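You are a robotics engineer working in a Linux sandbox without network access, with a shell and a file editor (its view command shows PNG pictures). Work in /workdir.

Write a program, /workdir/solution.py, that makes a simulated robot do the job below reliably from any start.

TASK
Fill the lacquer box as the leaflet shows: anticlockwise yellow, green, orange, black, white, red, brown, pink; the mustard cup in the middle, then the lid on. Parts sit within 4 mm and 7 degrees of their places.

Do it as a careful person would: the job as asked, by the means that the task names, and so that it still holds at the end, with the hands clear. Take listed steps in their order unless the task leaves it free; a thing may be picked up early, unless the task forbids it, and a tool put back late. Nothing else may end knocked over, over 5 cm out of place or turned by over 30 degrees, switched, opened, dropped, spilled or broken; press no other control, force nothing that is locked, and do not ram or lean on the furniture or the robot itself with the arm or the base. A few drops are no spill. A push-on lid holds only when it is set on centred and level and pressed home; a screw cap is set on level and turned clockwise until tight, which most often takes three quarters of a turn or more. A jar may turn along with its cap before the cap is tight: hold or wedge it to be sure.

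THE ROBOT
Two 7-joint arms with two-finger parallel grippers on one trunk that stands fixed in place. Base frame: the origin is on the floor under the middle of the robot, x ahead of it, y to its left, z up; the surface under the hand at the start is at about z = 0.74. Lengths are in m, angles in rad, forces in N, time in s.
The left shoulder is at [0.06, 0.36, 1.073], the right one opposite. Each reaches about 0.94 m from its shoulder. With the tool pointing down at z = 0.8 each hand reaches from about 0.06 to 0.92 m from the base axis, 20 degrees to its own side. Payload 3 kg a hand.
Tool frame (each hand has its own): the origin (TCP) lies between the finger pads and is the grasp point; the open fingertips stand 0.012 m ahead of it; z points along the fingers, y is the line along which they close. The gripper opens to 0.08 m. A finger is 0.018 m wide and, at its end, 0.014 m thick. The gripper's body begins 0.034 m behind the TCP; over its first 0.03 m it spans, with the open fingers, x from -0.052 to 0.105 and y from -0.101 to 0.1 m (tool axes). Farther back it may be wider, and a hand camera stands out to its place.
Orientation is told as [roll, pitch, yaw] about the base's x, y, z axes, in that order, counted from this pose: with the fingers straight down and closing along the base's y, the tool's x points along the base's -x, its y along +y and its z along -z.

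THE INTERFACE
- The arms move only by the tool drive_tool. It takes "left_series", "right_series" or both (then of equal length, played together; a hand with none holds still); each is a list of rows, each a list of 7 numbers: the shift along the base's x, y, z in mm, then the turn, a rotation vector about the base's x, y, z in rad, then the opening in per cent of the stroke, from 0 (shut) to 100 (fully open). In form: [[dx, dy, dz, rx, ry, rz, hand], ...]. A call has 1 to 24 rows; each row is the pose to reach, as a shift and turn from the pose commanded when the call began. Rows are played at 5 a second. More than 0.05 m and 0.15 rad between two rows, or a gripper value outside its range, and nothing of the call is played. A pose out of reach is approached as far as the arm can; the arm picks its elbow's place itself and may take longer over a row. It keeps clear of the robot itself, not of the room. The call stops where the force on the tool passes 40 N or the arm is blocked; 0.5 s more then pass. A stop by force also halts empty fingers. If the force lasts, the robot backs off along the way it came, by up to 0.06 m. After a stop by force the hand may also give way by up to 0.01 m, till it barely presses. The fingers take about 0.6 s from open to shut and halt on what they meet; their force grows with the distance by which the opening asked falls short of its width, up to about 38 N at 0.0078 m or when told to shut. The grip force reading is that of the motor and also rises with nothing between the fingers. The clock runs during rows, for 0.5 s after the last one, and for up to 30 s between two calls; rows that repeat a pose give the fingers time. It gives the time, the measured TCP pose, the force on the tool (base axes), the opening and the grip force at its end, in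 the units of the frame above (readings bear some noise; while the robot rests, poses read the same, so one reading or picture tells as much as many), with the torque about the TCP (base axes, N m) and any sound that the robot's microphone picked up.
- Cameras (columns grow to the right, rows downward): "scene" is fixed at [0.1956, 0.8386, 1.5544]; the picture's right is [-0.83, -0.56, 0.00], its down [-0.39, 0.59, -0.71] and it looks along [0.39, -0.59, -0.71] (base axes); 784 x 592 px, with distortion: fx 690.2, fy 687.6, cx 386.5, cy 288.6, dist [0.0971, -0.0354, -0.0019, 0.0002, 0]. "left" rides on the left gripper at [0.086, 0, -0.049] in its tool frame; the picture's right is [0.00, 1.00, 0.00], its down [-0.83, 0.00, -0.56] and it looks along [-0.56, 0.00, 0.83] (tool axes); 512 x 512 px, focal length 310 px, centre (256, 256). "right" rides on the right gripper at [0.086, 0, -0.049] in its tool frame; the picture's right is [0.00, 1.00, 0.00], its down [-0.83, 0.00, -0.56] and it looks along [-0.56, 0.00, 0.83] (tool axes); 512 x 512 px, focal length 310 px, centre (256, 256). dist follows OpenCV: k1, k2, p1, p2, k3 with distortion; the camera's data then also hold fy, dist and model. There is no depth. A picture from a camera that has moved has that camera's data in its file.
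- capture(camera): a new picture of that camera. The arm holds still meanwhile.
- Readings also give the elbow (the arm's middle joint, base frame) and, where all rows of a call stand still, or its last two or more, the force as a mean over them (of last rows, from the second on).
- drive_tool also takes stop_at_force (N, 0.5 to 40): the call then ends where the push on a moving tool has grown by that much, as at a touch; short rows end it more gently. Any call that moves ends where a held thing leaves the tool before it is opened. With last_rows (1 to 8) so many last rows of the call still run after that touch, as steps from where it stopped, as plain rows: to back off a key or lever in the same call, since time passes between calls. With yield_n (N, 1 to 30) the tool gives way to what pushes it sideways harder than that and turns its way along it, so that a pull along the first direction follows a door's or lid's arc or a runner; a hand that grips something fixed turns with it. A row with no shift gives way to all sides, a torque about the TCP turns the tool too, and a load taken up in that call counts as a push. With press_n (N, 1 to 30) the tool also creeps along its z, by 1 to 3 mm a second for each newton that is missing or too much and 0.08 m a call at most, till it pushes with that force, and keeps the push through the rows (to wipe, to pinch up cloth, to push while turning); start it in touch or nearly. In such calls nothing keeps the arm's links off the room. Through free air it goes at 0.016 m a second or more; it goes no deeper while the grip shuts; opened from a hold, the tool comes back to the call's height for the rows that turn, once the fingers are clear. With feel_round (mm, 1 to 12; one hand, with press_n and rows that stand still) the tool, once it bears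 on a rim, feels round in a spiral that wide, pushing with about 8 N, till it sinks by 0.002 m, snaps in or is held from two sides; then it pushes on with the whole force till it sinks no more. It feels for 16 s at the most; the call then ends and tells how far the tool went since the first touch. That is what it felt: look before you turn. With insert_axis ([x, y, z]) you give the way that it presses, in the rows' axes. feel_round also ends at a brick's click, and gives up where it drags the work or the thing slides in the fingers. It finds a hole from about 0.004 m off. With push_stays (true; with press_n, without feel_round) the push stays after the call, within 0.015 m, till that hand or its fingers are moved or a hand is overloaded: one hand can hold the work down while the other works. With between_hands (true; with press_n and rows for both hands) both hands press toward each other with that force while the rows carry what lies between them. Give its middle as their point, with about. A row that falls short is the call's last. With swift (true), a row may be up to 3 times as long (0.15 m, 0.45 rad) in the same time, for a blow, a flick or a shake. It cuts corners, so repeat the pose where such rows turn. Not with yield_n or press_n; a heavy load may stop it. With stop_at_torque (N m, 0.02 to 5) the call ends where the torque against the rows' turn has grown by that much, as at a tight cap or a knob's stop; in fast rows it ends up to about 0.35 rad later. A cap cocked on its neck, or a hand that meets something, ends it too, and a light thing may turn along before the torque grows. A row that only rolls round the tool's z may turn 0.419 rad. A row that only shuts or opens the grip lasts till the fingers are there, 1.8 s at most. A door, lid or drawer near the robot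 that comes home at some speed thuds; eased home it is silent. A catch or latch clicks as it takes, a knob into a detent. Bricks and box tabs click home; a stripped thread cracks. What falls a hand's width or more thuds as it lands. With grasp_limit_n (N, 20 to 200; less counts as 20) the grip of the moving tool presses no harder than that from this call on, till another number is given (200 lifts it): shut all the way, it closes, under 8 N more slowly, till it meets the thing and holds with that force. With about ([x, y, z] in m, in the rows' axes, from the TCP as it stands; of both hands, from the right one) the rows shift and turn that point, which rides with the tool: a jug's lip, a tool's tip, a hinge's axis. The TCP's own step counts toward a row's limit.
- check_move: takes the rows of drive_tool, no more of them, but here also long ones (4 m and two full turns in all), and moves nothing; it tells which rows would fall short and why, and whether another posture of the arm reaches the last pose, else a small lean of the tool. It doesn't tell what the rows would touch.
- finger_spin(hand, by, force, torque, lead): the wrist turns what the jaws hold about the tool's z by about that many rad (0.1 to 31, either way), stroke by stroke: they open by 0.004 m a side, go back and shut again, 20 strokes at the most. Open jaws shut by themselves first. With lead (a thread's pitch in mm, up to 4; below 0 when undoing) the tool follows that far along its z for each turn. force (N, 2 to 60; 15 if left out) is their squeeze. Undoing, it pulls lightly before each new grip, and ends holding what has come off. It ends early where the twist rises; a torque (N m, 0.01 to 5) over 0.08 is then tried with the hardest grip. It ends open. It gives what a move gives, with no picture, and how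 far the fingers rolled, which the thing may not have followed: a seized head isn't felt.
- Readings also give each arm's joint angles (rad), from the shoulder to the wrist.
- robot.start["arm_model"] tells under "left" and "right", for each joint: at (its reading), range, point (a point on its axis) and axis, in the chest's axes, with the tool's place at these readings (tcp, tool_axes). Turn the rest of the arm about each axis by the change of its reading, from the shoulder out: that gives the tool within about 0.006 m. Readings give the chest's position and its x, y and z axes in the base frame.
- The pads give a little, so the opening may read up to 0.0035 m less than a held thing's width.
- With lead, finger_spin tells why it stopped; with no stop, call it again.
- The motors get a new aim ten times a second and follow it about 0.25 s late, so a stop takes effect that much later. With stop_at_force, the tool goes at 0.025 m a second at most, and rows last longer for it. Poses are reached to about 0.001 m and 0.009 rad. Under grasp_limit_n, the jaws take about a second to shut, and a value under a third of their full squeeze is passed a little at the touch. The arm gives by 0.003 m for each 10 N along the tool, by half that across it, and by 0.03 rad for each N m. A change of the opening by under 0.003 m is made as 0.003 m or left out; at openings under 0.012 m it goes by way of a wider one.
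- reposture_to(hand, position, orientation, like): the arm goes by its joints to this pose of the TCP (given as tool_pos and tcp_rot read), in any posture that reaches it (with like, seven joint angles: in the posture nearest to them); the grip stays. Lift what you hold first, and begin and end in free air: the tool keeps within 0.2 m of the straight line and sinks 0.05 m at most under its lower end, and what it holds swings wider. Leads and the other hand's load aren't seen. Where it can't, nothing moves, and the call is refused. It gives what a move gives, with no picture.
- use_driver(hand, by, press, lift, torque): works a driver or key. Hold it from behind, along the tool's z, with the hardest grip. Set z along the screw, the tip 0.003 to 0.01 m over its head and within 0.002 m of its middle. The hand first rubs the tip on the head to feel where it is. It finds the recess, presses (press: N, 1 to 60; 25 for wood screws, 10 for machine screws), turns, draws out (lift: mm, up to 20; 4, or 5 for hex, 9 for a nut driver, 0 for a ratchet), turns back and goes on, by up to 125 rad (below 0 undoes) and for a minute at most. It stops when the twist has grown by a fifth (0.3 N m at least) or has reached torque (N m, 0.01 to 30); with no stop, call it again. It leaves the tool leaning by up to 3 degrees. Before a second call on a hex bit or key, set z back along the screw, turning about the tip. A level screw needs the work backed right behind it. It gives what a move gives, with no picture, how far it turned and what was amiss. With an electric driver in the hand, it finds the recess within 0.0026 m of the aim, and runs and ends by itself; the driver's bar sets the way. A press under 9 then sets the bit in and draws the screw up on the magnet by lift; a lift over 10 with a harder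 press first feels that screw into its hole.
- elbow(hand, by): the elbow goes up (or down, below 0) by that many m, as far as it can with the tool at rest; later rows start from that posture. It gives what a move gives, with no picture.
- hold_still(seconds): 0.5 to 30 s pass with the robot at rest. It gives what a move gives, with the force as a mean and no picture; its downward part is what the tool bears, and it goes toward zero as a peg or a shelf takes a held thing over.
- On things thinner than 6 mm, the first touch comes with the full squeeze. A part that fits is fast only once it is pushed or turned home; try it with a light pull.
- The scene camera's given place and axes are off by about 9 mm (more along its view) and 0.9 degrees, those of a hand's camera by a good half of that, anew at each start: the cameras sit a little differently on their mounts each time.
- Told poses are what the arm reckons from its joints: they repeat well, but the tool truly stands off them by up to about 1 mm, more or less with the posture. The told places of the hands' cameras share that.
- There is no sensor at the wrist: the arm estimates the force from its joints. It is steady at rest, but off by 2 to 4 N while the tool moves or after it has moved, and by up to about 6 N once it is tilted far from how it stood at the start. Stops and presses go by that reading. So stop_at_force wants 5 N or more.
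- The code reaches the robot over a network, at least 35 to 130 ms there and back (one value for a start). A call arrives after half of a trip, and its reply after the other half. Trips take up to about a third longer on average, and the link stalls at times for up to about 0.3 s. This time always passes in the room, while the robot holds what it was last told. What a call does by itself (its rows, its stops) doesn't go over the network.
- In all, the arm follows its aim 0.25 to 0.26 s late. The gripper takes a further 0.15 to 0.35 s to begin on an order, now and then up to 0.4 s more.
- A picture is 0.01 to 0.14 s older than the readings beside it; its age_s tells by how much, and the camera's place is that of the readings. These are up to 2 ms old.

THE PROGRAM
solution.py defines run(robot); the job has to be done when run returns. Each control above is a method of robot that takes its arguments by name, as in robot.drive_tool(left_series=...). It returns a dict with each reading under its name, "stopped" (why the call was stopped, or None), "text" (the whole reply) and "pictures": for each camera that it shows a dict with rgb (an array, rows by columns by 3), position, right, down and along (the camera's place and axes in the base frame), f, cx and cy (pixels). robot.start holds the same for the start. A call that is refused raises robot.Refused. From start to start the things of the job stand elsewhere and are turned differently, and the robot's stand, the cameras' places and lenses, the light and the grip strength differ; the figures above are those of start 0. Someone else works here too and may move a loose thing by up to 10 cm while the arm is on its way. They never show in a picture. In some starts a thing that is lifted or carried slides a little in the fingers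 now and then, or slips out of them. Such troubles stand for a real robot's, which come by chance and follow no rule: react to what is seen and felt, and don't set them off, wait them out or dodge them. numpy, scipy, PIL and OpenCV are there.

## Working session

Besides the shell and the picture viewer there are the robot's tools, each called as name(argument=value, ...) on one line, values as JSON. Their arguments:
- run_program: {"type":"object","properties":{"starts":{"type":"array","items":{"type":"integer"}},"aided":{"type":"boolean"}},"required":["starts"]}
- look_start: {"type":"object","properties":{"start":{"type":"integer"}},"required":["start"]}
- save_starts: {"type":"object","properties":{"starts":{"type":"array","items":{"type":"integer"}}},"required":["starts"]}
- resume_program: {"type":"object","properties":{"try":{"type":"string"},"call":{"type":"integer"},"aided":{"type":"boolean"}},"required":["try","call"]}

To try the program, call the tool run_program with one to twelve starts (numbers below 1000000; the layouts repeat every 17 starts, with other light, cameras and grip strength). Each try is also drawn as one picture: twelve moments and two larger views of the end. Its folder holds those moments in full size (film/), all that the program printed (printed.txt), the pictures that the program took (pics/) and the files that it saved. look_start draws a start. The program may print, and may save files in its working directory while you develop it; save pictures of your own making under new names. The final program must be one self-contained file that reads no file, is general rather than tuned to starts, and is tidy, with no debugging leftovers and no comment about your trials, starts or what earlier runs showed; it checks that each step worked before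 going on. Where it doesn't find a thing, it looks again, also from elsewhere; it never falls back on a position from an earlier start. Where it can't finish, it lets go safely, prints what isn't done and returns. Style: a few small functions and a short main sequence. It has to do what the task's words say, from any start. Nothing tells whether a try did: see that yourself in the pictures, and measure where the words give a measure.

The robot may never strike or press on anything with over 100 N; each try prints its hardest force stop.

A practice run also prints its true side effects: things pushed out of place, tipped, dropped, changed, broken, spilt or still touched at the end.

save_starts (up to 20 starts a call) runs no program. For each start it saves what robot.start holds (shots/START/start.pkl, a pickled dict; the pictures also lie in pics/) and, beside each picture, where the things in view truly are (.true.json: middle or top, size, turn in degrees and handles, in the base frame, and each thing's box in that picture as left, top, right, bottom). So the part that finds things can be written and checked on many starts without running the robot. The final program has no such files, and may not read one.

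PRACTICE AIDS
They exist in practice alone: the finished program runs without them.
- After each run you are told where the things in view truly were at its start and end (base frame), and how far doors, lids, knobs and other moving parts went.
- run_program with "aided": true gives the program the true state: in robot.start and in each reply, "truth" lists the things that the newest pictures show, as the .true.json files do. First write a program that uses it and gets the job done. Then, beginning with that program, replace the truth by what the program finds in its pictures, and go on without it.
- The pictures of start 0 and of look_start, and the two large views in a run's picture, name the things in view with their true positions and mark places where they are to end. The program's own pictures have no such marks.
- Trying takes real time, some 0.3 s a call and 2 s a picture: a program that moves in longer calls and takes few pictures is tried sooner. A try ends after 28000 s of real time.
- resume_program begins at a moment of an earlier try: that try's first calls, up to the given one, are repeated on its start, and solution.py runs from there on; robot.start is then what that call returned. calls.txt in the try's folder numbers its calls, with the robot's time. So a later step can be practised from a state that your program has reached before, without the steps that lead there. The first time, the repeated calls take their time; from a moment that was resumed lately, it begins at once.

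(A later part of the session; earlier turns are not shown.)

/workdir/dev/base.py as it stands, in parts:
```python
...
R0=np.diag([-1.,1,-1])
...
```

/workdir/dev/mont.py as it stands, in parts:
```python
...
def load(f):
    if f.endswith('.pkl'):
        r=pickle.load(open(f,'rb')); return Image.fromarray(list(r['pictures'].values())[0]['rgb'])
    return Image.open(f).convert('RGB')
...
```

View /workdir/pics/a.png

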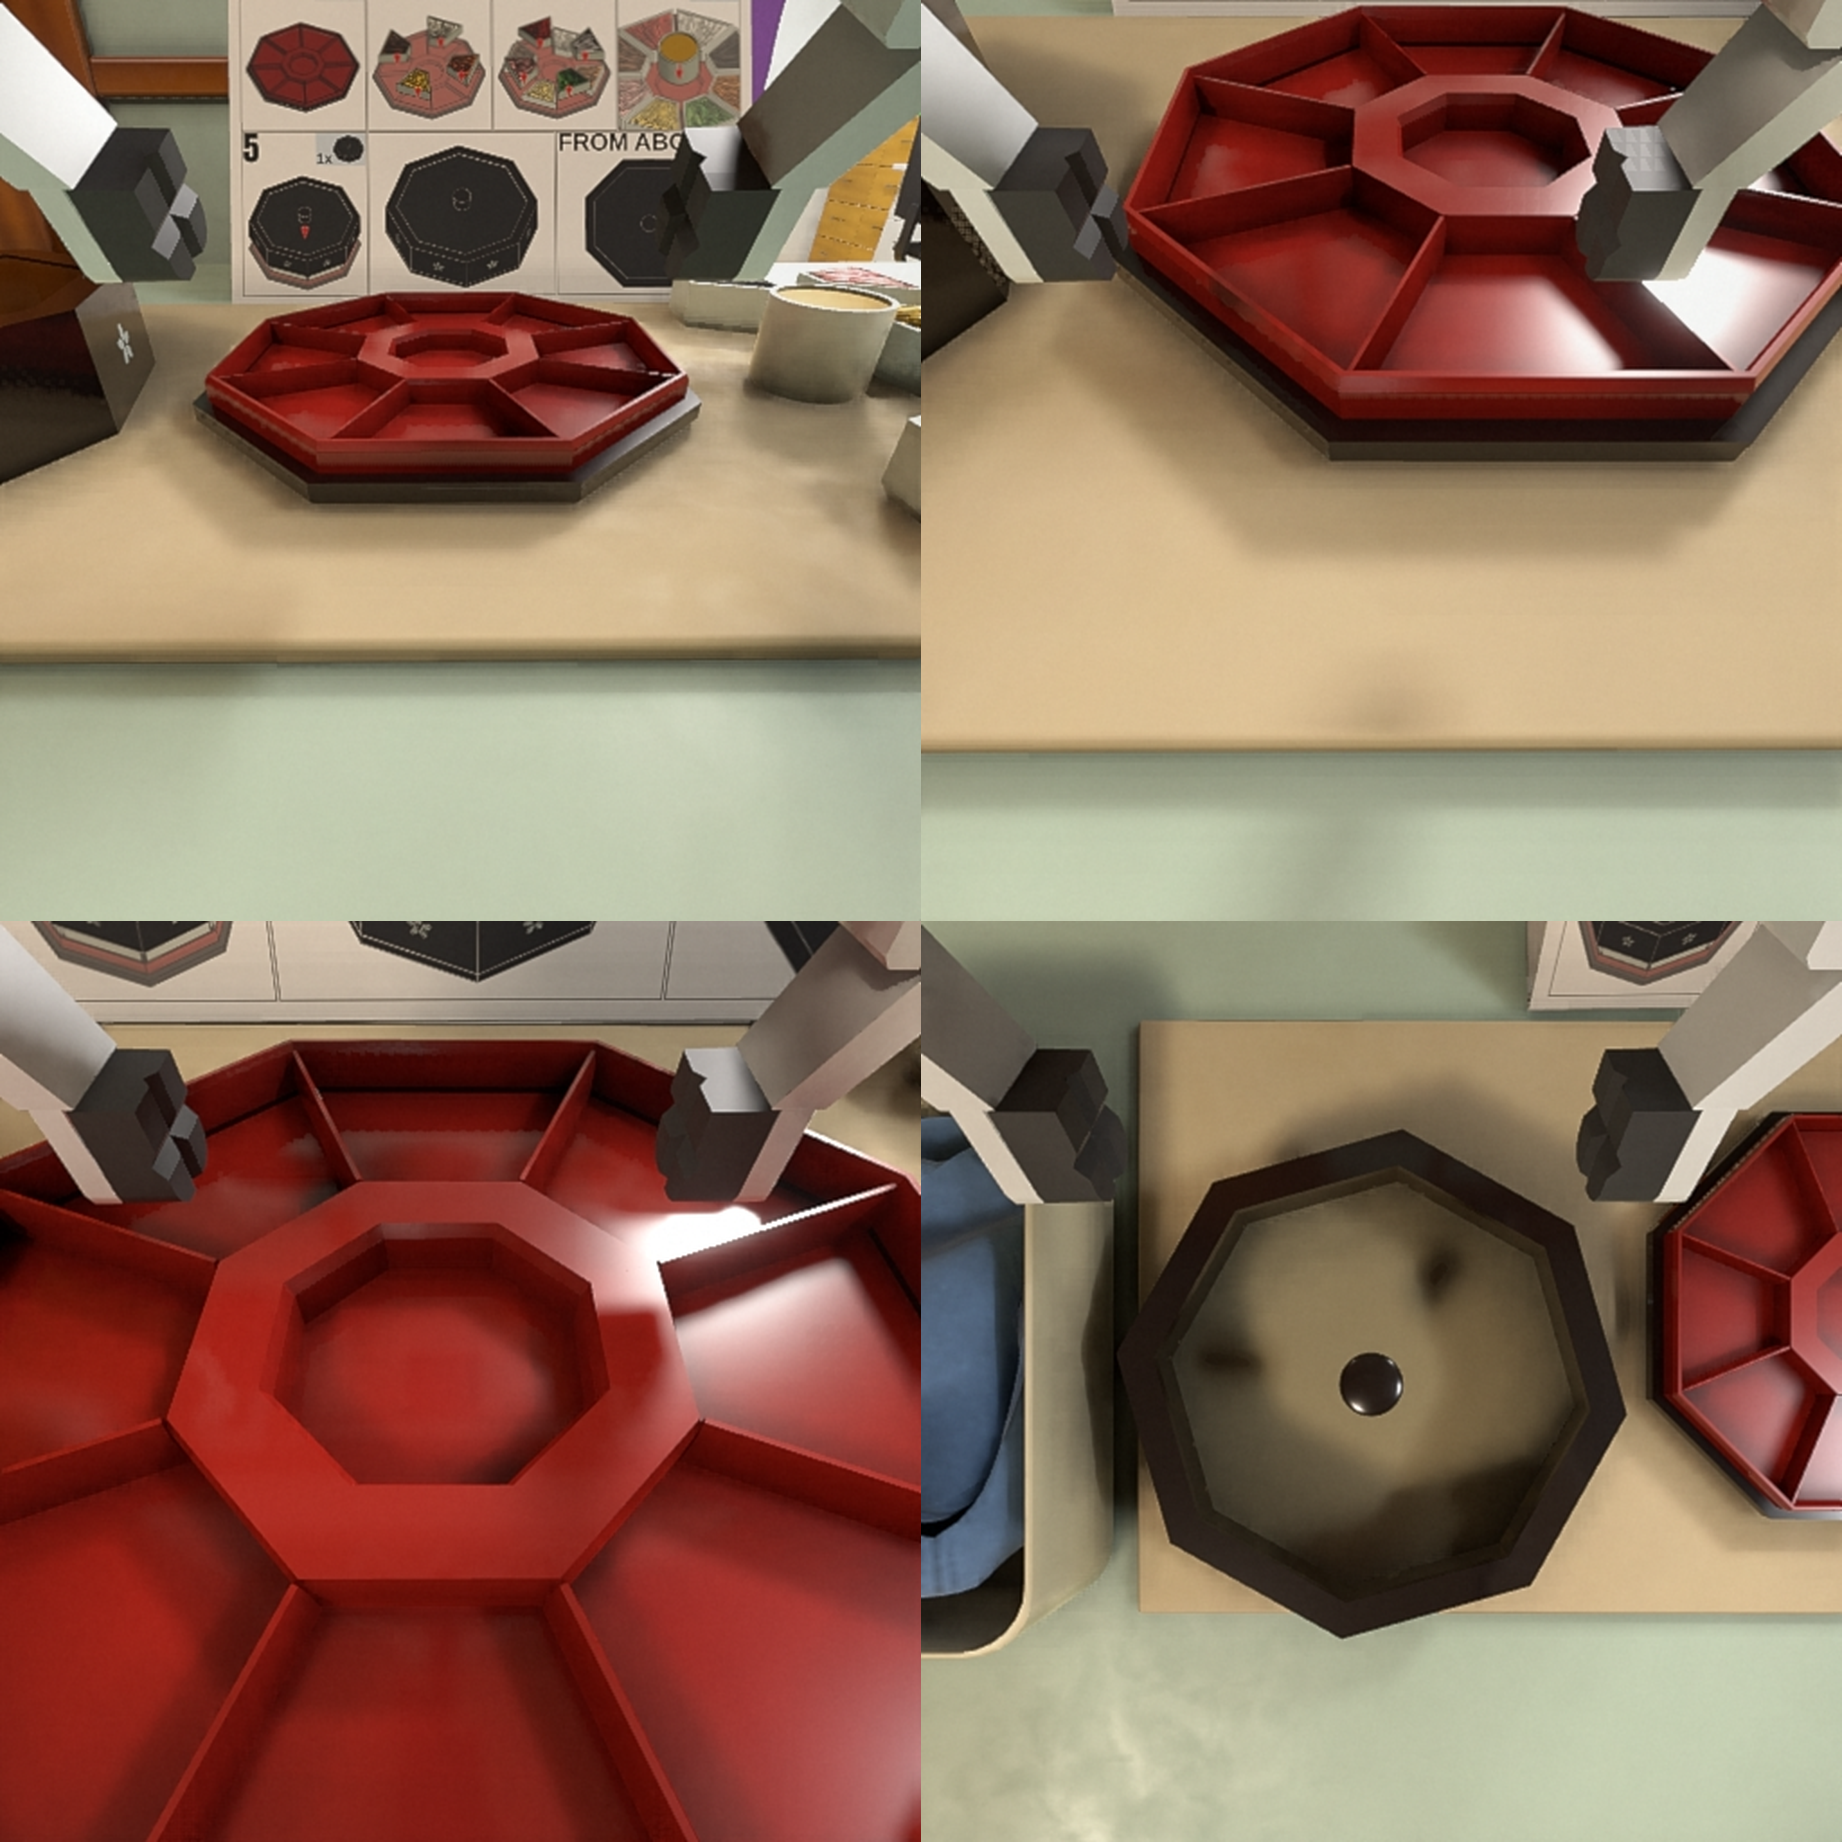

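View /workdir/pics/b.png

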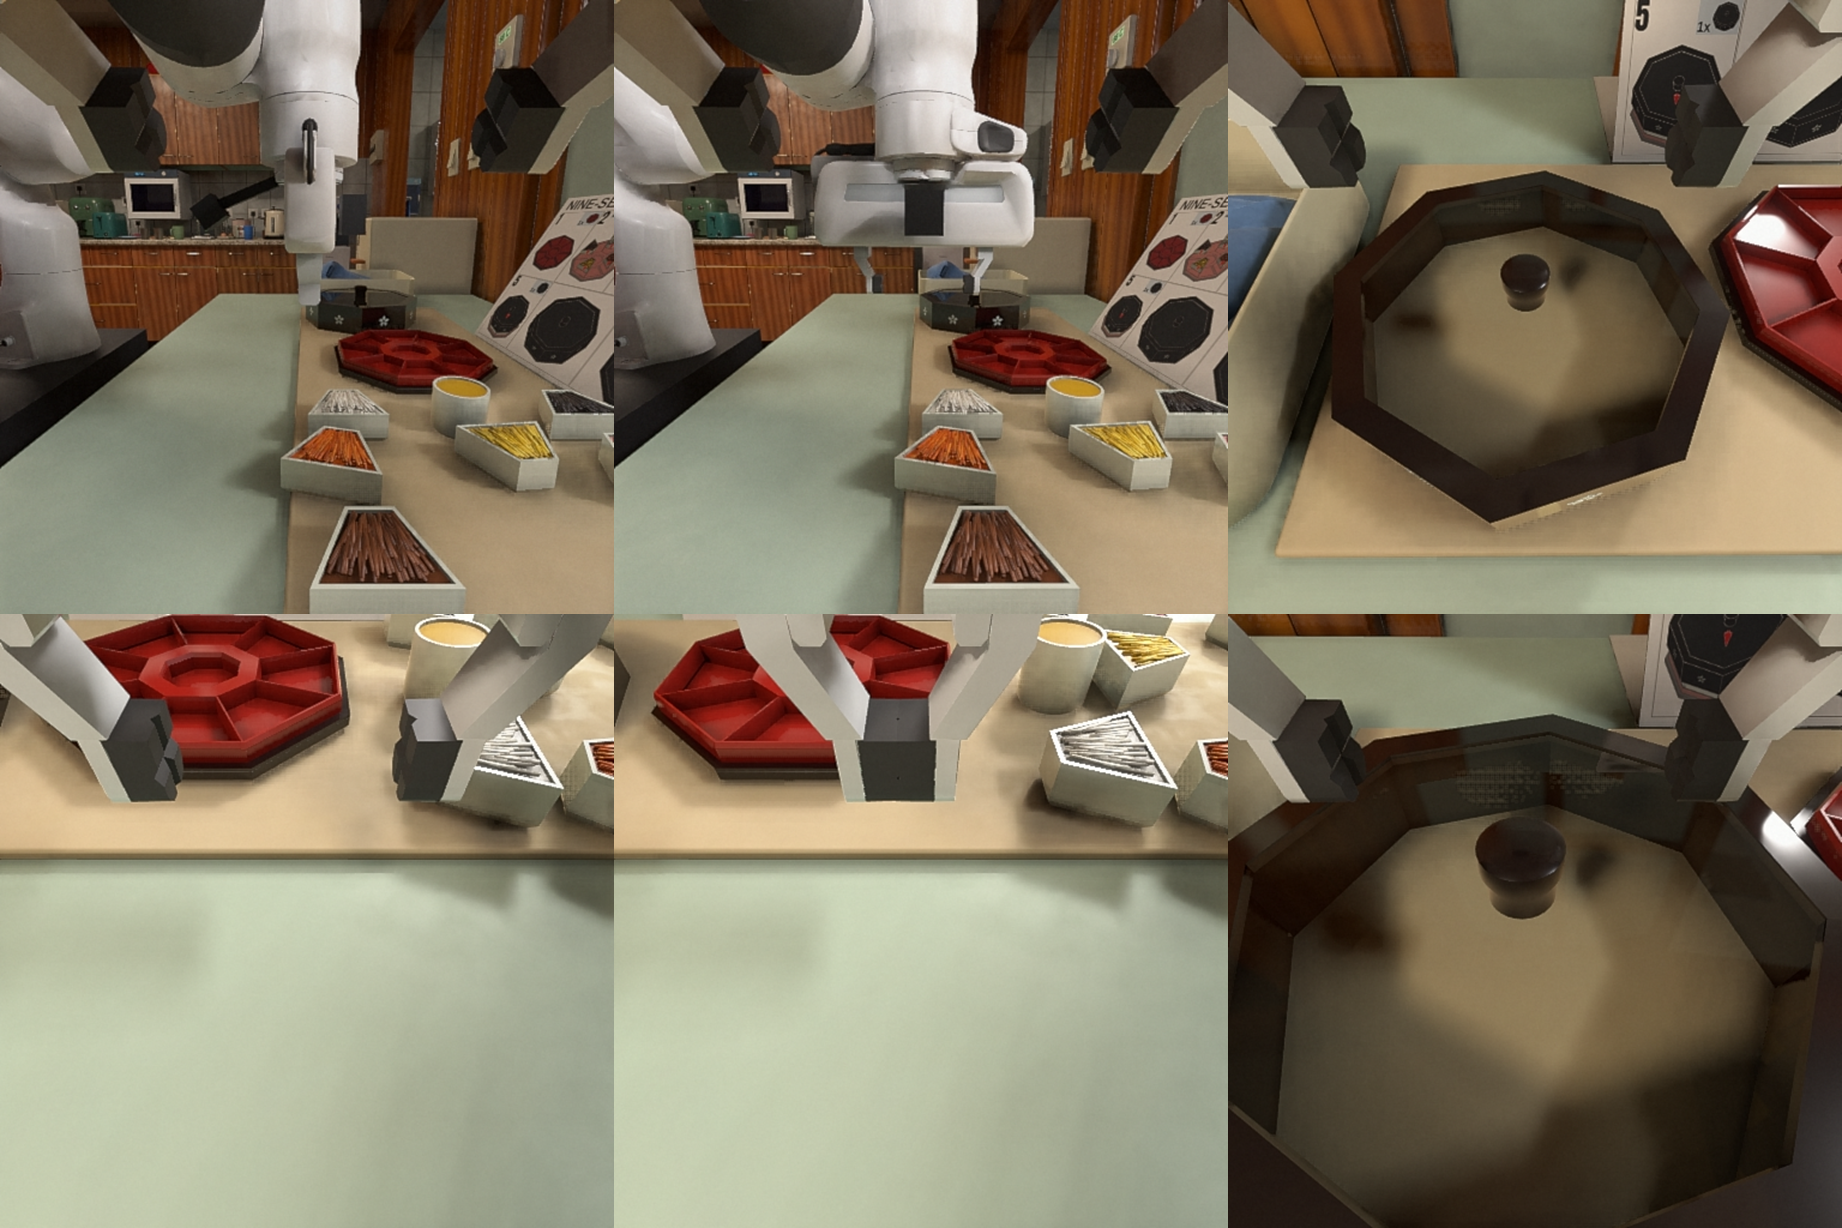

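```bash
cd /workdir; cat > dev/geo.py <<'EOF'
import numpy as np, pickle, cv2, glob
from scipy.spatial.transform import Rotation as Rot
from scipy.optimize import least_squares
from scipy.ndimage import map_coordinates
class V:
    def __init__(s,f):
        r=pickle.load(open(f,'rb')); s.r=r; s.name=f; p=list(r['pictures'].values())[0]; s.pic=p
        s.rgb=p['rgb']; s.img=np.sqrt(s.rgb.astype(np.float32)/255)
        A=np.array([p['right'],p['down'],p['along']]).T; u,_,vt=np.linalg.svd(A); s.R0=u@vt; s.p0=np.array(p['position']); s.f0=p['f']
        s.cal(np.zeros(7))
    def cal(s,c):
        s.R=s.R0@Rot.from_rotvec(c[3:6]).as_matrix(); s.p=s.p0+s.R0@c[:3]; s.f=s.f0*(1+(c[6] if len(c)>6 else 0))
    def proj(s,P):
        Q=(P-s.p)@s.R; return Q[...,:2]/Q[...,2:]*s.f+255.5
    def samp(s,uv):
        sh=uv.shape[:-1]; m=uv.reshape(-1,sh[-1],2).astype(np.float32)
        return cv2.remap(s.img,m[...,0],m[...,1],cv2.INTER_CUBIC,borderMode=cv2.BORDER_REPLICATE).reshape(*sh,3)
def octa(a,z,n=6):
    P=[];D=[];N=[]
    for k in range(8):
        nn=np.array([np.cos(k*np.pi/4),np.sin(k*np.pi/4),0]); t=np.array([-nn[1],nn[0],0])
        for s in np.linspace(-.8,.8,n): P.append(a*nn+t*s*a*np.tan(np.pi/8)+[0,0,z]); D.append(t); N.append(nn)
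    return np.array(P),np.array(D),np.array(N)
def normals(v,P,D):
    a=v.proj(P); d=v.proj(P+1e-4*D)-a; d/=np.linalg.norm(d,axis=-1,keepdims=True); return a,d,np.stack([-d[...,1],d[...,0]],-1)
def ok(uv): return (uv>6).all(-1)&(uv<505).all(-1)&~((uv[...,1]>340)&(np.abs(uv[...,0]-256)>95))
def search(v,P,D,rng):
    a,d,n=normals(v,P,D); s=np.arange(-rng-1,rng+1.01,.25)
    pr=np.mean([v.samp(a[:,None]+n[:,None]*s[None,:,None]+k*d[:,None]) for k in (-3,-1.5,0,1.5,3)],0)
    g=np.linalg.norm(pr[:,4:]-pr[:,:-4],axis=-1); s=s[2:-2]
    gw=g*np.exp(-.5*(s/(rng*.8))**2)
    pk=np.zeros_like(g,bool); pk[:,1:-1]=(g[:,1:-1]>=g[:,:-2])&(g[:,1:-1]>g[:,2:])
    i=np.clip((gw*pk).argmax(1),1,len(s)-2); r=np.arange(len(i))
    y0,y1,y2=g[r,i-1],g[r,i],g[r,i+1]; off=s[i]+.25*np.clip(.5*(y0-y2)/np.minimum(y0-2*y1+y2,-1e-9),-1,1)
    return a+n*off[:,None],n,ok(a)&pk[r,i]&(y1>0.015),y1
def Rz(a): return Rot.from_euler('z',a).as_matrix()
EOF
cat > dev/fitbox.py <<'EOF'
import sys; sys.path.insert(0,'dev')
from geo import *
run=sys.argv[1]
views=[V(f) for f in sorted(glob.glob(f'runs/{run}/box[01]*.pkl'))]
T={t['name']:t for t in views[0].r['truth']}; b=np.array(T['lacquer box']['centre']); b[2]=0.749
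# silhouette of base: top edge on far sides, bottom edge on near sides
def model(v,x):
    o=x[7:10]; R=Rz(x[10])
    P,D,N=octa(0.112,0); P=P@R.T+o; D=D@R.T; N=N@R.T
    facing=((v.p0-P)*N).sum(1)>0
    P[~facing,2]+=x[11]
    dirn=v.p0-P; el=dirn[:,2]/np.maximum(1e-6,-(dirn*N).sum(1))
    return P,D,(facing&(np.abs((dirn*N).sum(1))>0.03))|(~facing&((el>2.2)))
x=np.r_[np.zeros(7),b,0,0.008]
for it,rng in enumerate([14,10,6,4,3,2,2]):
    obs=[]
    for v in views:
        v.cal(x[:7]); P,D,m=model(v,x); q,n,g,w=search(v,P,D,rng); obs.append((q,n,g&m&(w>0.03)))
    def res(x):
        out=[]
        for v,(q,n,g) in zip(views,obs):
            v.cal(x[:7]); P,D,m=model(v,x); out.append(((v.proj(P)-q)*n).sum(1)[g])
        return np.r_[np.concatenate(out),x[:3]/0.02,x[6]/0.0001,(x[11]-0.008)/0.002]
    r=least_squares(res,x,loss='cauchy',f_scale=max(.4,rng/5),x_scale=1e-3); x=r.x
    print(rng,len(r.fun),np.median(np.abs(r.fun)).round(2),(x[:3]*1e3).round(1),np.degrees(x[3:6]).round(2),((x[7:10]-b)*1e3).round(1),np.degrees(x[10]).round(2),x[11].round(4))
np.save(f'runs/{run}/calL.npy',x)
for v in views: v.cal(x[:7])
views+=[V(f'runs/{run}/{n}.pkl') for n in ('box_low','box_close','box_close2')]
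for v in views: v.cal(x[:7])
As=np.arange(0.02,0.116,0.00025); Zs=np.arange(-0.002,0.028,0.00025)
M=np.zeros((len(Zs),len(As)))
P1,D,N=octa(1,0,4); R=Rz(x[10])
for v in views:
    P=(As[None,:,None,None]*P1[None,None]+Zs[:,None,None,None]*np.array([0,0,1.]))@R.T+x[7:10]
    a,d,n=normals(v,P,D@R.T)
    g=np.linalg.norm(v.samp(a+.5*n)-v.samp(a-.5*n),axis=-1)
    M+=(np.minimum(g,0.06)*ok(a)).mean(-1)
M=(M-M.min())/(M.max()-M.min())
im=cv2.applyColorMap((M[::-1]*255).astype(np.uint8),cv2.COLORMAP_JET); im=cv2.resize(im,None,fx=4,fy=4,interpolation=cv2.INTER_CUBIC)
cv2.imwrite(f'pics/prof_{run}.png',im)
from scipy.ndimage import maximum_filter
for i,j in zip(*np.nonzero((M==maximum_filter(M,5))&(M>0.33))): print('a %.2f z %.2f  %.2f'%(As[j]*1e3,Zs[i]*1e3,M[i,j]))
EOF
for r in 004_start0 004_start7 004_start12; do python3 dev/fitbox.py $r | tail -n +6; done
```

```text
2 179 0.28 [ 1.4 13.2 -6.1] [ 1.67 -1.35  2.81] [ 0.2 -0.2  4.2] -2.57 0.008
2 179 0.26 [ 1.4 12.2 -5.7] [ 1.48 -1.22  1.6 ] [ 0.2 -0.2  3.4] -1.56 0.008
2 171 0.2 [-2.3  0.3  2.1] [-0.59 -0.21  1.4 ] [ 0.1  0.4 14.8] -0.87 0.008
2 171 0.21 [-2.2 -0.2  2.3] [-0.73 -0.25  1.31] [ 0.1  0.4 14.3] -0.83 0.008
2 178 0.39 [ 5.  -2.4 -2.6] [-0.78 -1.4   2.92] [-0.1 -1.7  5.5] -3.44 0.008
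2 176 0.42 [ 5.  -2.6 -2.4] [-0.81 -1.37  2.02] [-0.1 -1.7  5.1] -2.7 0.008Traceback (most recent call last):
  File "/workdir/dev/fitbox.py", line 36, in <module>
    g=np.linalg.norm(v.samp(a+.5*n)-v.samp(a-.5*n),axis=-1)
                     ~~~~~~^^^^^^^^
  File "/workdir/dev/geo.py", line 17, in samp
    return cv2.remap(s.img,m[...,0],m[...,1],cv2.INTER_CUBIC,borderMode=cv2.BORDER_REPLICATE).reshape(*sh,3)
           ~~~~~~~~~^^^^^^^^^^^^^^^^^^^^^^^^^^^^^^^^^^^^^^^^^^^^^^^^^^^^^^^^^^^^^^^^^^^^^^^^^
cv2.error: OpenCV(4.12.0) /io/opencv/modules/imgproc/src/imgwarp.cpp:1713: error: (-215:Assertion failed) dst.cols < SHRT_MAX && dst.rows < SHRT_MAX && src.cols < SHRT_MAX && src.rows < SHRT_MAX in function 'remap'

Traceback (most recent call last):
  File "/workdir/dev/fitbox.py", line 36, in <module>
    g=np.linalg.norm(v.samp(a+.5*n)-v.samp(a-.5*n),axis=-1)
                     ~~~~~~^^^^^^^^
  File "/workdir/dev/geo.py", line 17, in samp
    return cv2.remap(s.img,m[...,0],m[...,1],cv2.INTER_CUBIC,borderMode=cv2.BORDER_REPLICATE).reshape(*sh,3)
           ~~~~~~~~~^^^^^^^^^^^^^^^^^^^^^^^^^^^^^^^^^^^^^^^^^^^^^^^^^^^^^^^^^^^^^^^^^^^^^^^^^
cv2.error: OpenCV(4.12.0) /io/opencv/modules/imgproc/src/imgwarp.cpp:1713: error: (-215:Assertion failed) dst.cols < SHRT_MAX && dst.rows < SHRT_MAX && src.cols < SHRT_MAX && src.rows < SHRT_MAX in function 'remap'

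Traceback (most recent call last):
  File "/workdir/dev/fitbox.py", line 36, in <module>
    g=np.linalg.norm(v.samp(a+.5*n)-v.samp(a-.5*n),axis=-1)
                     ~~~~~~^^^^^^^^
  File "/workdir/dev/geo.py", line 17, in samp
    return cv2.remap(s.img,m[...,0],m[...,1],cv2.INTER_CUBIC,borderMode=cv2.BORDER_REPLICATE).reshape(*sh,3)
           ~~~~~~~~~^^^^^^^^^^^^^^^^^^^^^^^^^^^^^^^^^^^^^^^^^^^^^^^^^^^^^^^^^^^^^^^^^^^^^^^^^
cv2.error: OpenCV(4.12.0) /io/opencv/modules/imgproc/src/imgwarp.cpp:1713: error: (-215:Assertion failed) dst.cols < SHRT_MAX && dst.rows < SHRT_MAX && src.cols < SHRT_MAX && src.rows < SHRT_MAX in function 'remap'
```

```bash
cd /workdir; python3 - <<'EOF'
s=open('dev/geo.py').read()
s=s.replace("""        sh=uv.shape[:-1]; m=uv.reshape(-1,sh[-1],2).astype(np.float32)
        return cv2.remap(s.img,m[...,0],m[...,1],cv2.INTER_CUBIC,borderMode=cv2.BORDER_REPLICATE).reshape(*sh,3)""",
"""        sh=uv.shape[:-1]; m=uv.reshape(-1,2).astype(np.float32); n=len(m); m=np.concatenate([m,np.zeros((-n%1024,2),np.float32)]).reshape(-1,1024,2)
        return cv2.remap(s.img,m,None,cv2.INTER_CUBIC,borderMode=cv2.BORDER_REPLICATE).reshape(-1,3)[:n].reshape(*sh,3)""")
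s=s.replace("def search(v,P,D,rng):\n    a,d,n=normals(v,P,D);","def search(v,P,D,rng,shift=0):\n    a,d,n=normals(v,P,D); a=a+shift;")
s+='''
def best_shift(v,P,D,rad=24):
    a,d,n=normals(v,P,D); m=ok(a); a,n=a[m],n[m]
    G=np.stack(np.meshgrid(np.arange(-rad,rad+1),np.arange(-rad,rad+1)),-1).reshape(-1,1,2)
    g=np.linalg.norm(v.samp(a+G+2*n)-v.samp(a+G-2*n),axis=-1)
    return G[g.mean(1).argmax(),0]
def overlay(views,fn,out,cols=4,sc=1):
    ims=[]
    for v in views:
        im=cv2.resize(v.rgb[...,::-1],None,fx=sc,fy=sc,interpolation=cv2.INTER_CUBIC).copy()
        for q in v.proj(fn(v)): 
            if np.abs(q).max()<2000: cv2.circle(im,tuple(np.round(((q+.5)*sc-.5)*16).astype(int).tolist()),16,(255,255,0),-1,cv2.LINE_AA,4)
        ims.append(im[::-1,::-1])
    while len(ims)%cols: ims.append(ims[0]*0)
    cv2.imwrite(out,np.vstack([np.hstack(ims[i:i+cols]) for i in range(0,len(ims),cols)]))
'''
open('dev/geo.py','w').write(s)
s=open('dev/fitbox.py').read()
s=s.replace("q,n,g,w=search(v,P,D,rng);","q,n,g,w=search(v,P,D,rng,best_shift(v,P[m],D[m]) if it==0 else 0);").replace("[14,10,6,4,3,2,2]","[6,6,4,4,3,2,2]").replace("x_scale=1e-3)","x_scale=1e-3,jac='3-point')")
s=s.replace("np.save(","overlay(views,lambda v:model(v,x)[0][model(v,x)[2]],'pics/a.png')\nnp.save(")
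open('dev/fitbox.py','w').write(s)
EOF
for r in 004_start7 004_start12 004_start0; do python3 dev/fitbox.py $r | head -7; done
```

```text
6 197 0.4 [  0.1  -5.  -11.2] [-1.75  0.    2.14] [ 0.1  0.8 13. ] -2.01 0.0082
6 185 0.37 [  0.2  -5.7 -11.1] [-1.87 -0.03  1.58] [ 0.2  0.8 13.5] -1.58 0.008
4 185 0.33 [  0.3  -5.3 -11.3] [-1.81 -0.05  1.19] [ 0.2  0.9 13.6] -1.27 0.008
4 185 0.37 [  0.5  -5.2 -11.3] [-1.78 -0.1   1.29] [ 0.2  0.9 13.8] -1.36 0.008
3 185 0.32 [  0.4  -5.  -11.4] [-1.78 -0.09  0.96] [ 0.2  0.9 13.6] -1.11 0.008
2 185 0.31 [  0.3  -5.1 -11.4] [-1.81 -0.04  0.88] [ 0.2  0.9 13.5] -1.03 0.008
2 185 0.3 [  0.1  -5.1 -11.4] [-1.83 -0.    0.95] [ 0.2  0.9 13.4] -1.06 0.008Traceback (most recent call last):
  File "/workdir/dev/fitbox.py", line 18, in <module>
    v.cal(x[:7]); P,D,m=model(v,x); q,n,g,w=search(v,P,D,rng,best_shift(v,P[m],D[m]) if it==0 else 0); obs.append((q,n,g&m&(w>0.03)))
                                                             ~~~~~~~~~~^^^^^^^^^^^^^
  File "/workdir/dev/geo.py", line 41, in best_shift
    g=np.linalg.norm(v.samp(a+G+2*n)-v.samp(a+G-2*n),axis=-1)
                     ~~~~~~^^^^^^^^^
  File "/workdir/dev/geo.py", line 17, in samp
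    return cv2.remap(s.img,m,None,cv2.INTER_CUBIC,borderMode=cv2.BORDER_REPLICATE).reshape(-1,3)[:n].reshape(*sh,3)
           ~~~~~~~~~^^^^^^^^^^^^^^^^^^^^^^^^^^^^^^^^^^^^^^^^^^^^^^^^^^^^^^^^^^^^^^
cv2.error: OpenCV(4.12.0) /io/opencv/modules/imgproc/src/imgwarp.cpp:1703: error: (-215:Assertion failed) !_map1.empty() in function 'remap'

Traceback (most recent call last):
  File "/workdir/dev/fitbox.py", line 18, in <module>
    v.cal(x[:7]); P,D,m=model(v,x); q,n,g,w=search(v,P,D,rng,best_shift(v,P[m],D[m]) if it==0 else 0); obs.append((q,n,g&m&(w>0.03)))
                                                             ~~~~~~~~~~^^^^^^^^^^^^^
  File "/workdir/dev/geo.py", line 41, in best_shift
    g=np.linalg.norm(v.samp(a+G+2*n)-v.samp(a+G-2*n),axis=-1)
                     ~~~~~~^^^^^^^^^
  File "/workdir/dev/geo.py", line 17, in samp
    return cv2.remap(s.img,m,None,cv2.INTER_CUBIC,borderMode=cv2.BORDER_REPLICATE).reshape(-1,3)[:n].reshape(*sh,3)
           ~~~~~~~~~^^^^^^^^^^^^^^^^^^^^^^^^^^^^^^^^^^^^^^^^^^^^^^^^^^^^^^^^^^^^^^
cv2.error: OpenCV(4.12.0) /io/opencv/modules/imgproc/src/imgwarp.cpp:1703: error: (-215:Assertion failed) !_map1.empty() in function 'remap'
```

View /workdir/pics/a.png

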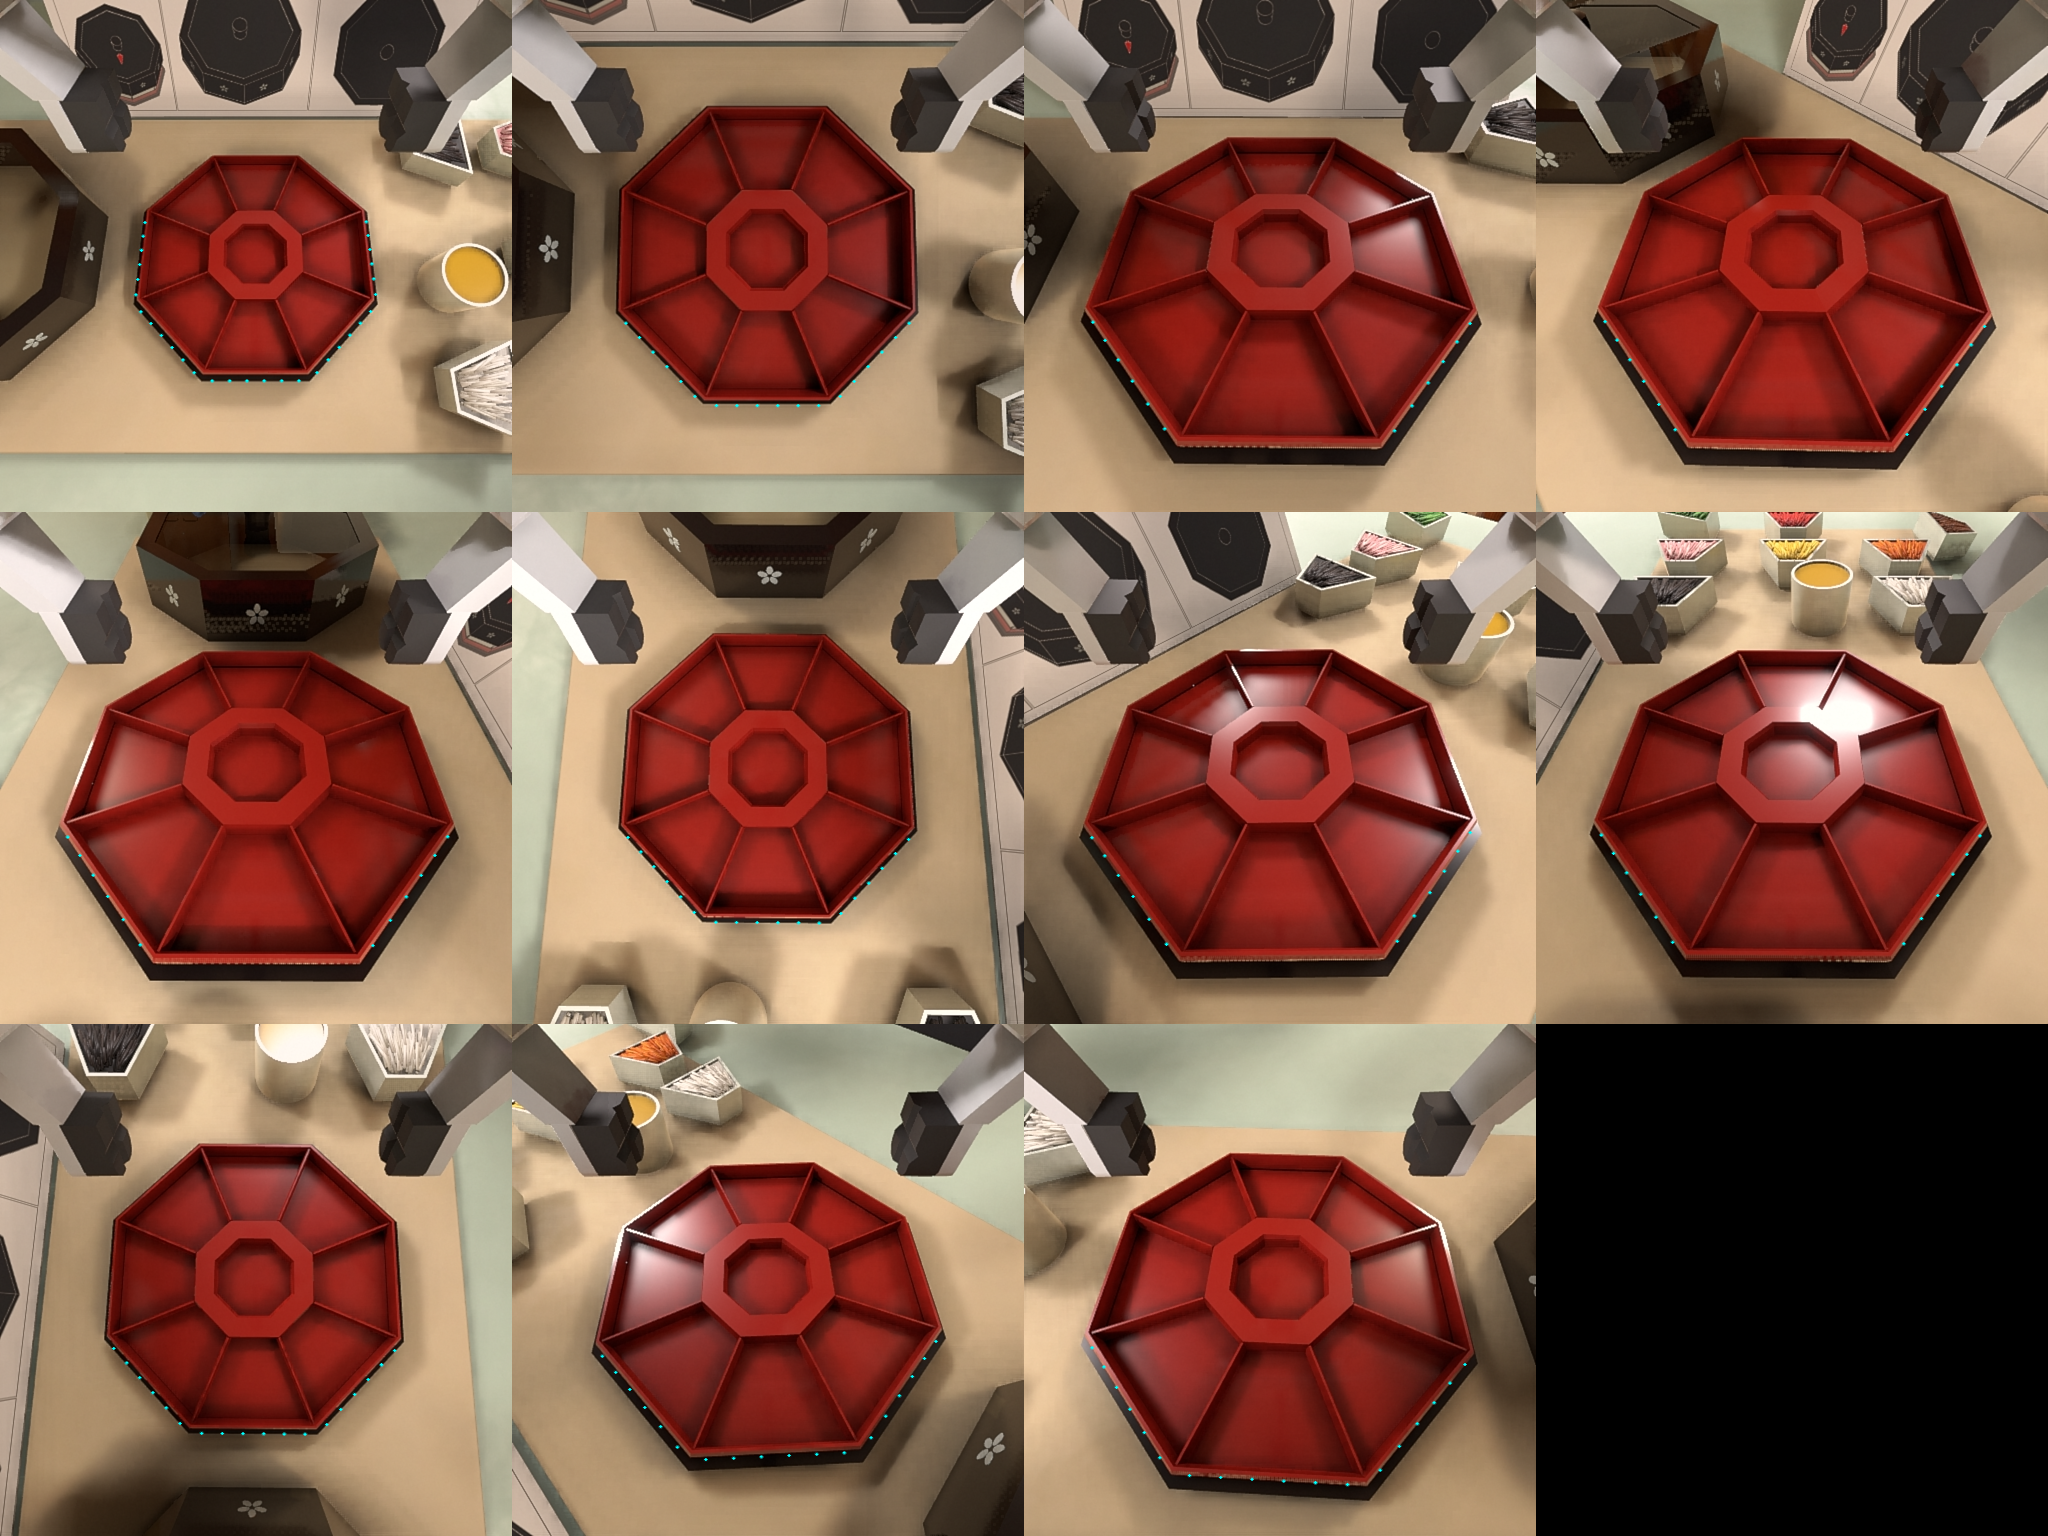

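```bash
cd /workdir; cat > dev/fitbox.py <<'EOF'
import sys; sys.path.insert(0,'dev')
from geo import *
run=sys.argv[1]
views=[V(f) for f in sorted(glob.glob(f'runs/{run}/box[01]*.pkl'))]
T={t['name']:t for t in views[0].r['truth']}; b=np.array(T['lacquer box']['centre']); b[2]=0.749
g0=np.array([0.008,0.1025,0.024,0.0433,0.018,0.0294,0.104,0.021])
P1,D1,N1=octa(1,0)
def model(v,x):
    o=x[7:10]; R=Rz(x[10]); g=x[11:]
    prof=np.array([(0.112,0),(0.112,g[0]),(g[6],g[7]),(g[1],g[2])])
    c=(v.p0-o)@R; h=N1@c
    k=((prof[None,:,0]-h[:,None])/(c[2]-prof[None,:,1])).argmax(1)
    P=[P1*prof[k,:1]+prof[k,1:]*[0,0,1],P1*g[3]+[0,0,g[4]],P1*g[5]+[0,0,g[4]]]
    return np.vstack(P)@R.T+o,np.vstack([D1]*3)@R.T
x=np.r_[np.zeros(7),b,0,g0]
for it,rng in enumerate([5,4,4,3,2,2,2]):
    obs=[]
    for v in views:
        v.cal(x[:7]); P,D=model(v,x); q,n,g,w=search(v,P,D,rng,best_shift(v,P[:48],D[:48]) if it==0 else 0); obs.append((q,n,g))
    def res(x):
        out=[]
        for v,(q,n,g) in zip(views,obs):
            v.cal(x[:7]); P,D=model(v,x); out.append(((v.proj(P)-q)*n).sum(1)[g])
        return np.r_[np.concatenate(out),x[:3]/0.02,x[6]/0.01,(x[11:]-g0)/0.002]
    r=least_squares(res,x,loss='soft_l1',f_scale=max(.3,rng/8),x_scale=1e-3); x=r.x
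print(rng,len(r.fun),np.median(np.abs(r.fun)).round(2),(x[:3]*1e3).round(1),np.degrees(x[3:6]).round(2),x[6].round(4),((x[7:10]-b)*1e3).round(1),np.degrees(x[10]).round(2),(x[11:]*1e3).round(2))
np.save(f'runs/{run}/calL.npy',x)
views+=[V(f'runs/{run}/{n}.pkl') for n in ('box_low','box_close','box_close2')]
for v in views: v.cal(x[:7])
As=np.arange(0.02,0.116,0.00025); Zs=np.arange(-0.002,0.028,0.00025)
M=np.zeros((len(Zs),len(As)))
P1,D,N=octa(1,0,4); R=Rz(x[10])
for v in views:
    P=(As[None,:,None,None]*P1[None,None]+Zs[:,None,None,None]*np.array([0,0,1.]))@R.T+x[7:10]
    a,d,n=normals(v,P,D@R.T)
    g=np.linalg.norm(v.samp(a+.5*n)-v.samp(a-.5*n),axis=-1)
    M+=(np.minimum(g,0.06)*ok(a)).mean(-1)
M=(M-M.min())/(M.max()-M.min())
im=cv2.applyColorMap((M[::-1]*255).astype(np.uint8),cv2.COLORMAP_JET); im=cv2.resize(im,None,fx=4,fy=4,interpolation=cv2.INTER_CUBIC)
cv2.imwrite(f'pics/prof_{run}.png',im)
from scipy.ndimage import maximum_filter
print(['a%.2f z%.2f %.2f'%(As[j]*1e3,Zs[i]*1e3,M[i,j]) for i,j in zip(*np.nonzero((M==maximum_filter(M,7))&(M>0.4)))])
EOF
for r in 004_start7 004_start12 004_start0; do python3 dev/fitbox.py $r ; done
```

```text
2 1384 0.58 [-3.4  6.7  1.6] [1.23 0.5  5.42] -0.0434 [ 0.2  0.3 10.9] -3.97 [ 10.   102.39  23.14  46.51  13.2   31.11 104.48  20.83]
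['a112.25 z-2.00 0.67', 'a31.75 z-1.75 0.53', 'a47.00 z-1.75 0.44', 'a114.00 z-1.50 0.75', 'a111.00 z-1.25 0.71', 'a112.25 z-1.00 0.67', 'a104.25 z-0.75 0.43', 'a26.00 z-0.50 0.52', 'a49.00 z-0.50 0.44', 'a110.50 z-0.25 0.71', 'a114.00 z0.00 0.73', 'a115.75 z0.00 0.79', 'a32.00 z0.25 0.54', 'a112.25 z0.25 0.67', 'a33.25 z0.50 0.55', 'a29.00 z1.00 0.61', 'a109.75 z1.00 0.70', 'a113.75 z1.50 0.71', 'a48.50 z2.00 0.47', 'a112.00 z2.50 0.67', 'a110.25 z2.75 0.67', 'a106.50 z3.25 0.61', 'a100.00 z3.75 0.41', 'a106.75 z4.25 0.61', 'a113.50 z4.50 0.75', 'a28.50 z4.75 0.71', 'a36.00 z5.25 0.45', 'a51.75 z6.00 0.54', 'a99.25 z6.00 0.41', 'a115.50 z6.00 0.86', 'a105.25 z6.50 0.59', 'a22.75 z7.00 0.42', 'a106.75 z7.25 0.62', 'a108.50 z7.25 0.65', 'a115.50 z7.25 0.87', 'a50.25 z7.50 0.58', 'a113.50 z7.50 0.81', 'a24.75 z8.50 0.47', 'a104.00 z8.75 0.58', 'a108.75 z8.75 0.66', 'a112.00 z8.75 0.80', 'a100.00 z9.25 0.48', 'a105.75 z9.50 0.59', 'a97.25 z11.25 0.45', 'a24.25 z11.50 0.43', 'a103.25 z11.50 0.55', 'a111.75 z11.50 0.85', 'a49.75 z11.75 0.63', 'a96.00 z12.00 0.45', 'a105.50 z12.50 0.57', 'a97.50 z12.75 0.45', 'a31.25 z13.00 1.00', 'a46.50 z13.00 0.66', 'a104.50 z13.00 0.56', 'a115.00 z13.00 0.72', 'a95.75 z13.25 0.45', 'a111.25 z13.25 0.85', 'a27.75 z14.00 0.67', 'a102.00 z14.25 0.51', 'a23.75 z14.75 0.41', 'a47.25 z15.00 0.69', 'a95.00 z15.00 0.43', 'a93.25 z15.50 0.42', 'a100.75 z16.50 0.50', 'a92.25 z17.00 0.42', 'a103.25 z17.25 0.50', 'a48.00 z17.50 0.79', 'a100.25 z17.50 0.50', 'a98.25 z18.25 0.48', 'a107.00 z18.50 0.70', 'a89.75 z19.25 0.42', 'a113.00 z19.50 0.65', 'a97.75 z19.75 0.48', 'a111.50 z19.75 0.61', 'a89.00 z20.25 0.41', 'a110.25 z20.25 0.63', 'a21.50 z20.50 0.42', 'a96.75 z21.25 0.48', 'a98.25 z21.25 0.47', 'a105.25 z21.25 0.66', 'a109.50 z21.75 0.61', 'a115.00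 z21.75 0.53', 'a21.50 z22.00 0.43', 'a20.50 z23.25 0.41', 'a114.50 z23.25 0.53', 'a102.25 z23.50 0.58', 'a111.25 z23.50 0.60', 'a95.00 z24.00 0.43', 'a26.50 z24.25 0.56', 'a22.75 z24.50 0.45', 'a114.25 z24.50 0.50', 'a51.00 z25.50 0.42', 'a93.50 z25.50 0.43', 'a22.25 z26.00 0.45', 'a23.25 z26.00 0.46', 'a99.75 z26.00 0.55', 'a28.50 z26.25 0.51', 'a29.50 z26.25 0.50', 'a110.50 z27.00 0.57', 'a95.00 z27.25 0.47', 'a106.00 z27.25 0.46', 'a20.75 z27.50 0.47']
2 1564 0.23 [0.6 0.5 2. ] [-0.02 -0.12  0.43] -0.0048 [0.1 1.  3.3] -0.71 [  8.94 101.93  21.57  43.31  18.79  29.37 104.99  19.4 ]
['a29.00 z-2.00 0.51', 'a107.75 z-2.00 0.61', 'a103.00 z-1.25 0.50', 'a48.50 z-1.00 0.43', 'a101.25 z-1.00 0.46', 'a110.00 z-1.00 0.65', 'a105.75 z-0.50 0.71', 'a114.00 z-0.25 0.67', 'a105.50 z0.50 0.72', 'a29.25 z0.75 0.46', 'a100.25 z1.00 0.46', 'a48.00 z1.25 0.44', 'a108.75 z2.00 0.66', 'a113.75 z2.00 0.69', 'a30.75 z2.50 0.48', 'a47.50 z3.25 0.45', 'a105.00 z3.50 0.80', 'a97.75 z3.75 0.41', 'a108.00 z3.75 0.69', 'a25.00 z4.50 0.47', 'a106.75 z5.00 0.69', 'a24.50 z6.00 0.47', 'a98.00 z6.00 0.43', 'a103.25 z6.00 0.83', 'a30.25 z6.25 0.46', 'a101.75 z6.75 0.91', 'a112.25 z6.75 0.76', 'a108.00 z7.00 0.60', 'a112.25 z9.00 0.78', 'a26.75 z9.25 0.69', 'a94.25 z9.25 0.42', 'a45.50 z9.50 0.61', 'a101.25 z9.75 0.91', 'a49.25 z11.25 0.44', 'a111.25 z11.25 0.75', 'a96.00 z11.75 0.47', 'a27.25 z12.00 0.66', 'a45.00 z12.75 0.65', 'a103.75 z13.00 0.51', 'a45.00 z14.50 0.64', 'a92.50 z15.50 0.45', 'a27.75 z16.00 0.82', 'a91.25 z16.50 0.45', 'a106.25 z18.00 0.91', 'a89.25 z18.25 0.45', 'a29.50 z19.00 0.96', 'a43.25 z19.00 1.00', 'a95.25 z19.00 0.46', 'a105.50 z19.25 0.91', 'a104.25 z20.75 0.90', 'a88.75 z21.00 0.41', 'a102.50 z21.00 0.93', 'a94.00 z21.50 0.44', 'a93.25 z22.50 0.43', 'a92.50 z23.75 0.43',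 'a96.75 z25.25 0.47', 'a95.75 z25.50 0.47', 'a91.50 z25.75 0.41', 'a28.00 z26.50 0.46', 'a21.50 z27.75 0.40', 'a90.25 z27.75 0.42', 'a92.00 z27.75 0.42', 'a93.75 z27.75 0.47', 'a94.75 z27.75 0.47']
2 1561 0.22 [-5.4  2.1  2.8] [ 0.23 -0.06 -0.14] -0.0044 [ 0.2 -0.1  2.7] 0.46 [  8.52 101.96  21.21  43.34  18.3   29.4  104.21  19.63]
['a100.75 z-2.00 0.49', 'a114.25 z-2.00 0.65', 'a48.00 z-1.25 0.46', 'a108.50 z-0.75 0.60', 'a109.75 z-0.75 0.60', 'a32.25 z-0.50 0.45', 'a105.75 z0.75 0.71', 'a114.00 z0.75 0.69', 'a47.25 z1.00 0.45', 'a28.75 z1.25 0.50', 'a31.00 z2.00 0.48', 'a99.00 z3.00 0.41', 'a98.00 z3.25 0.41', 'a107.75 z3.25 0.65', 'a113.00 z3.25 0.72', 'a46.75 z3.50 0.47', 'a25.00 z3.75 0.47', 'a105.00 z3.75 0.77', 'a106.75 z4.25 0.65', 'a103.75 z4.75 0.79', 'a31.00 z5.50 0.45', 'a97.00 z5.75 0.43', 'a24.50 z6.00 0.46', 'a112.25 z6.00 0.77', 'a101.75 z6.50 0.89', 'a27.75 z6.75 0.67', 'a97.00 z7.00 0.44', 'a112.25 z7.25 0.77', 'a27.00 z8.75 0.68', 'a95.25 z8.75 0.41', 'a101.50 z8.75 0.90', 'a112.00 z8.75 0.77', 'a27.25 z10.25 0.68', 'a104.25 z10.25 0.52', 'a49.50 z10.50 0.43', 'a45.25 z11.25 0.65', 'a111.00 z11.25 0.73', 'a96.00 z11.50 0.46', 'a48.50 z11.75 0.42', 'a27.25 z12.75 0.71', 'a44.75 z13.00 0.63', 'a94.75 z14.75 0.45', 'a28.00 z15.00 0.85', 'a92.50 z15.50 0.44', 'a106.25 z17.25 0.91', 'a43.25 z18.00 1.00', 'a29.25 z18.25 0.99', 'a89.00 z18.50 0.42', 'a105.50 z19.00 0.91', 'a89.75 z19.50 0.43', 'a87.50 z19.75 0.42', 'a104.25 z20.00 0.90', 'a95.00 z20.50 0.47', 'a102.50 z20.75 0.94', 'a94.75 z21.75 0.46', 'a23.00 z22.75 0.41', 'a28.50 z23.75 0.50', 'a93.50 z24.00 0.44', 'a90.50 z26.25 0.40', 'a28.00 z26.50 0.45', 'a25.00 z26.75 0.47', 'a21.75 z27.25 0.42', 'a94.50 z27.50 0.49', 'a92.25 z27.75 0.46', 'a93.50 z27.75 0.49']
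```

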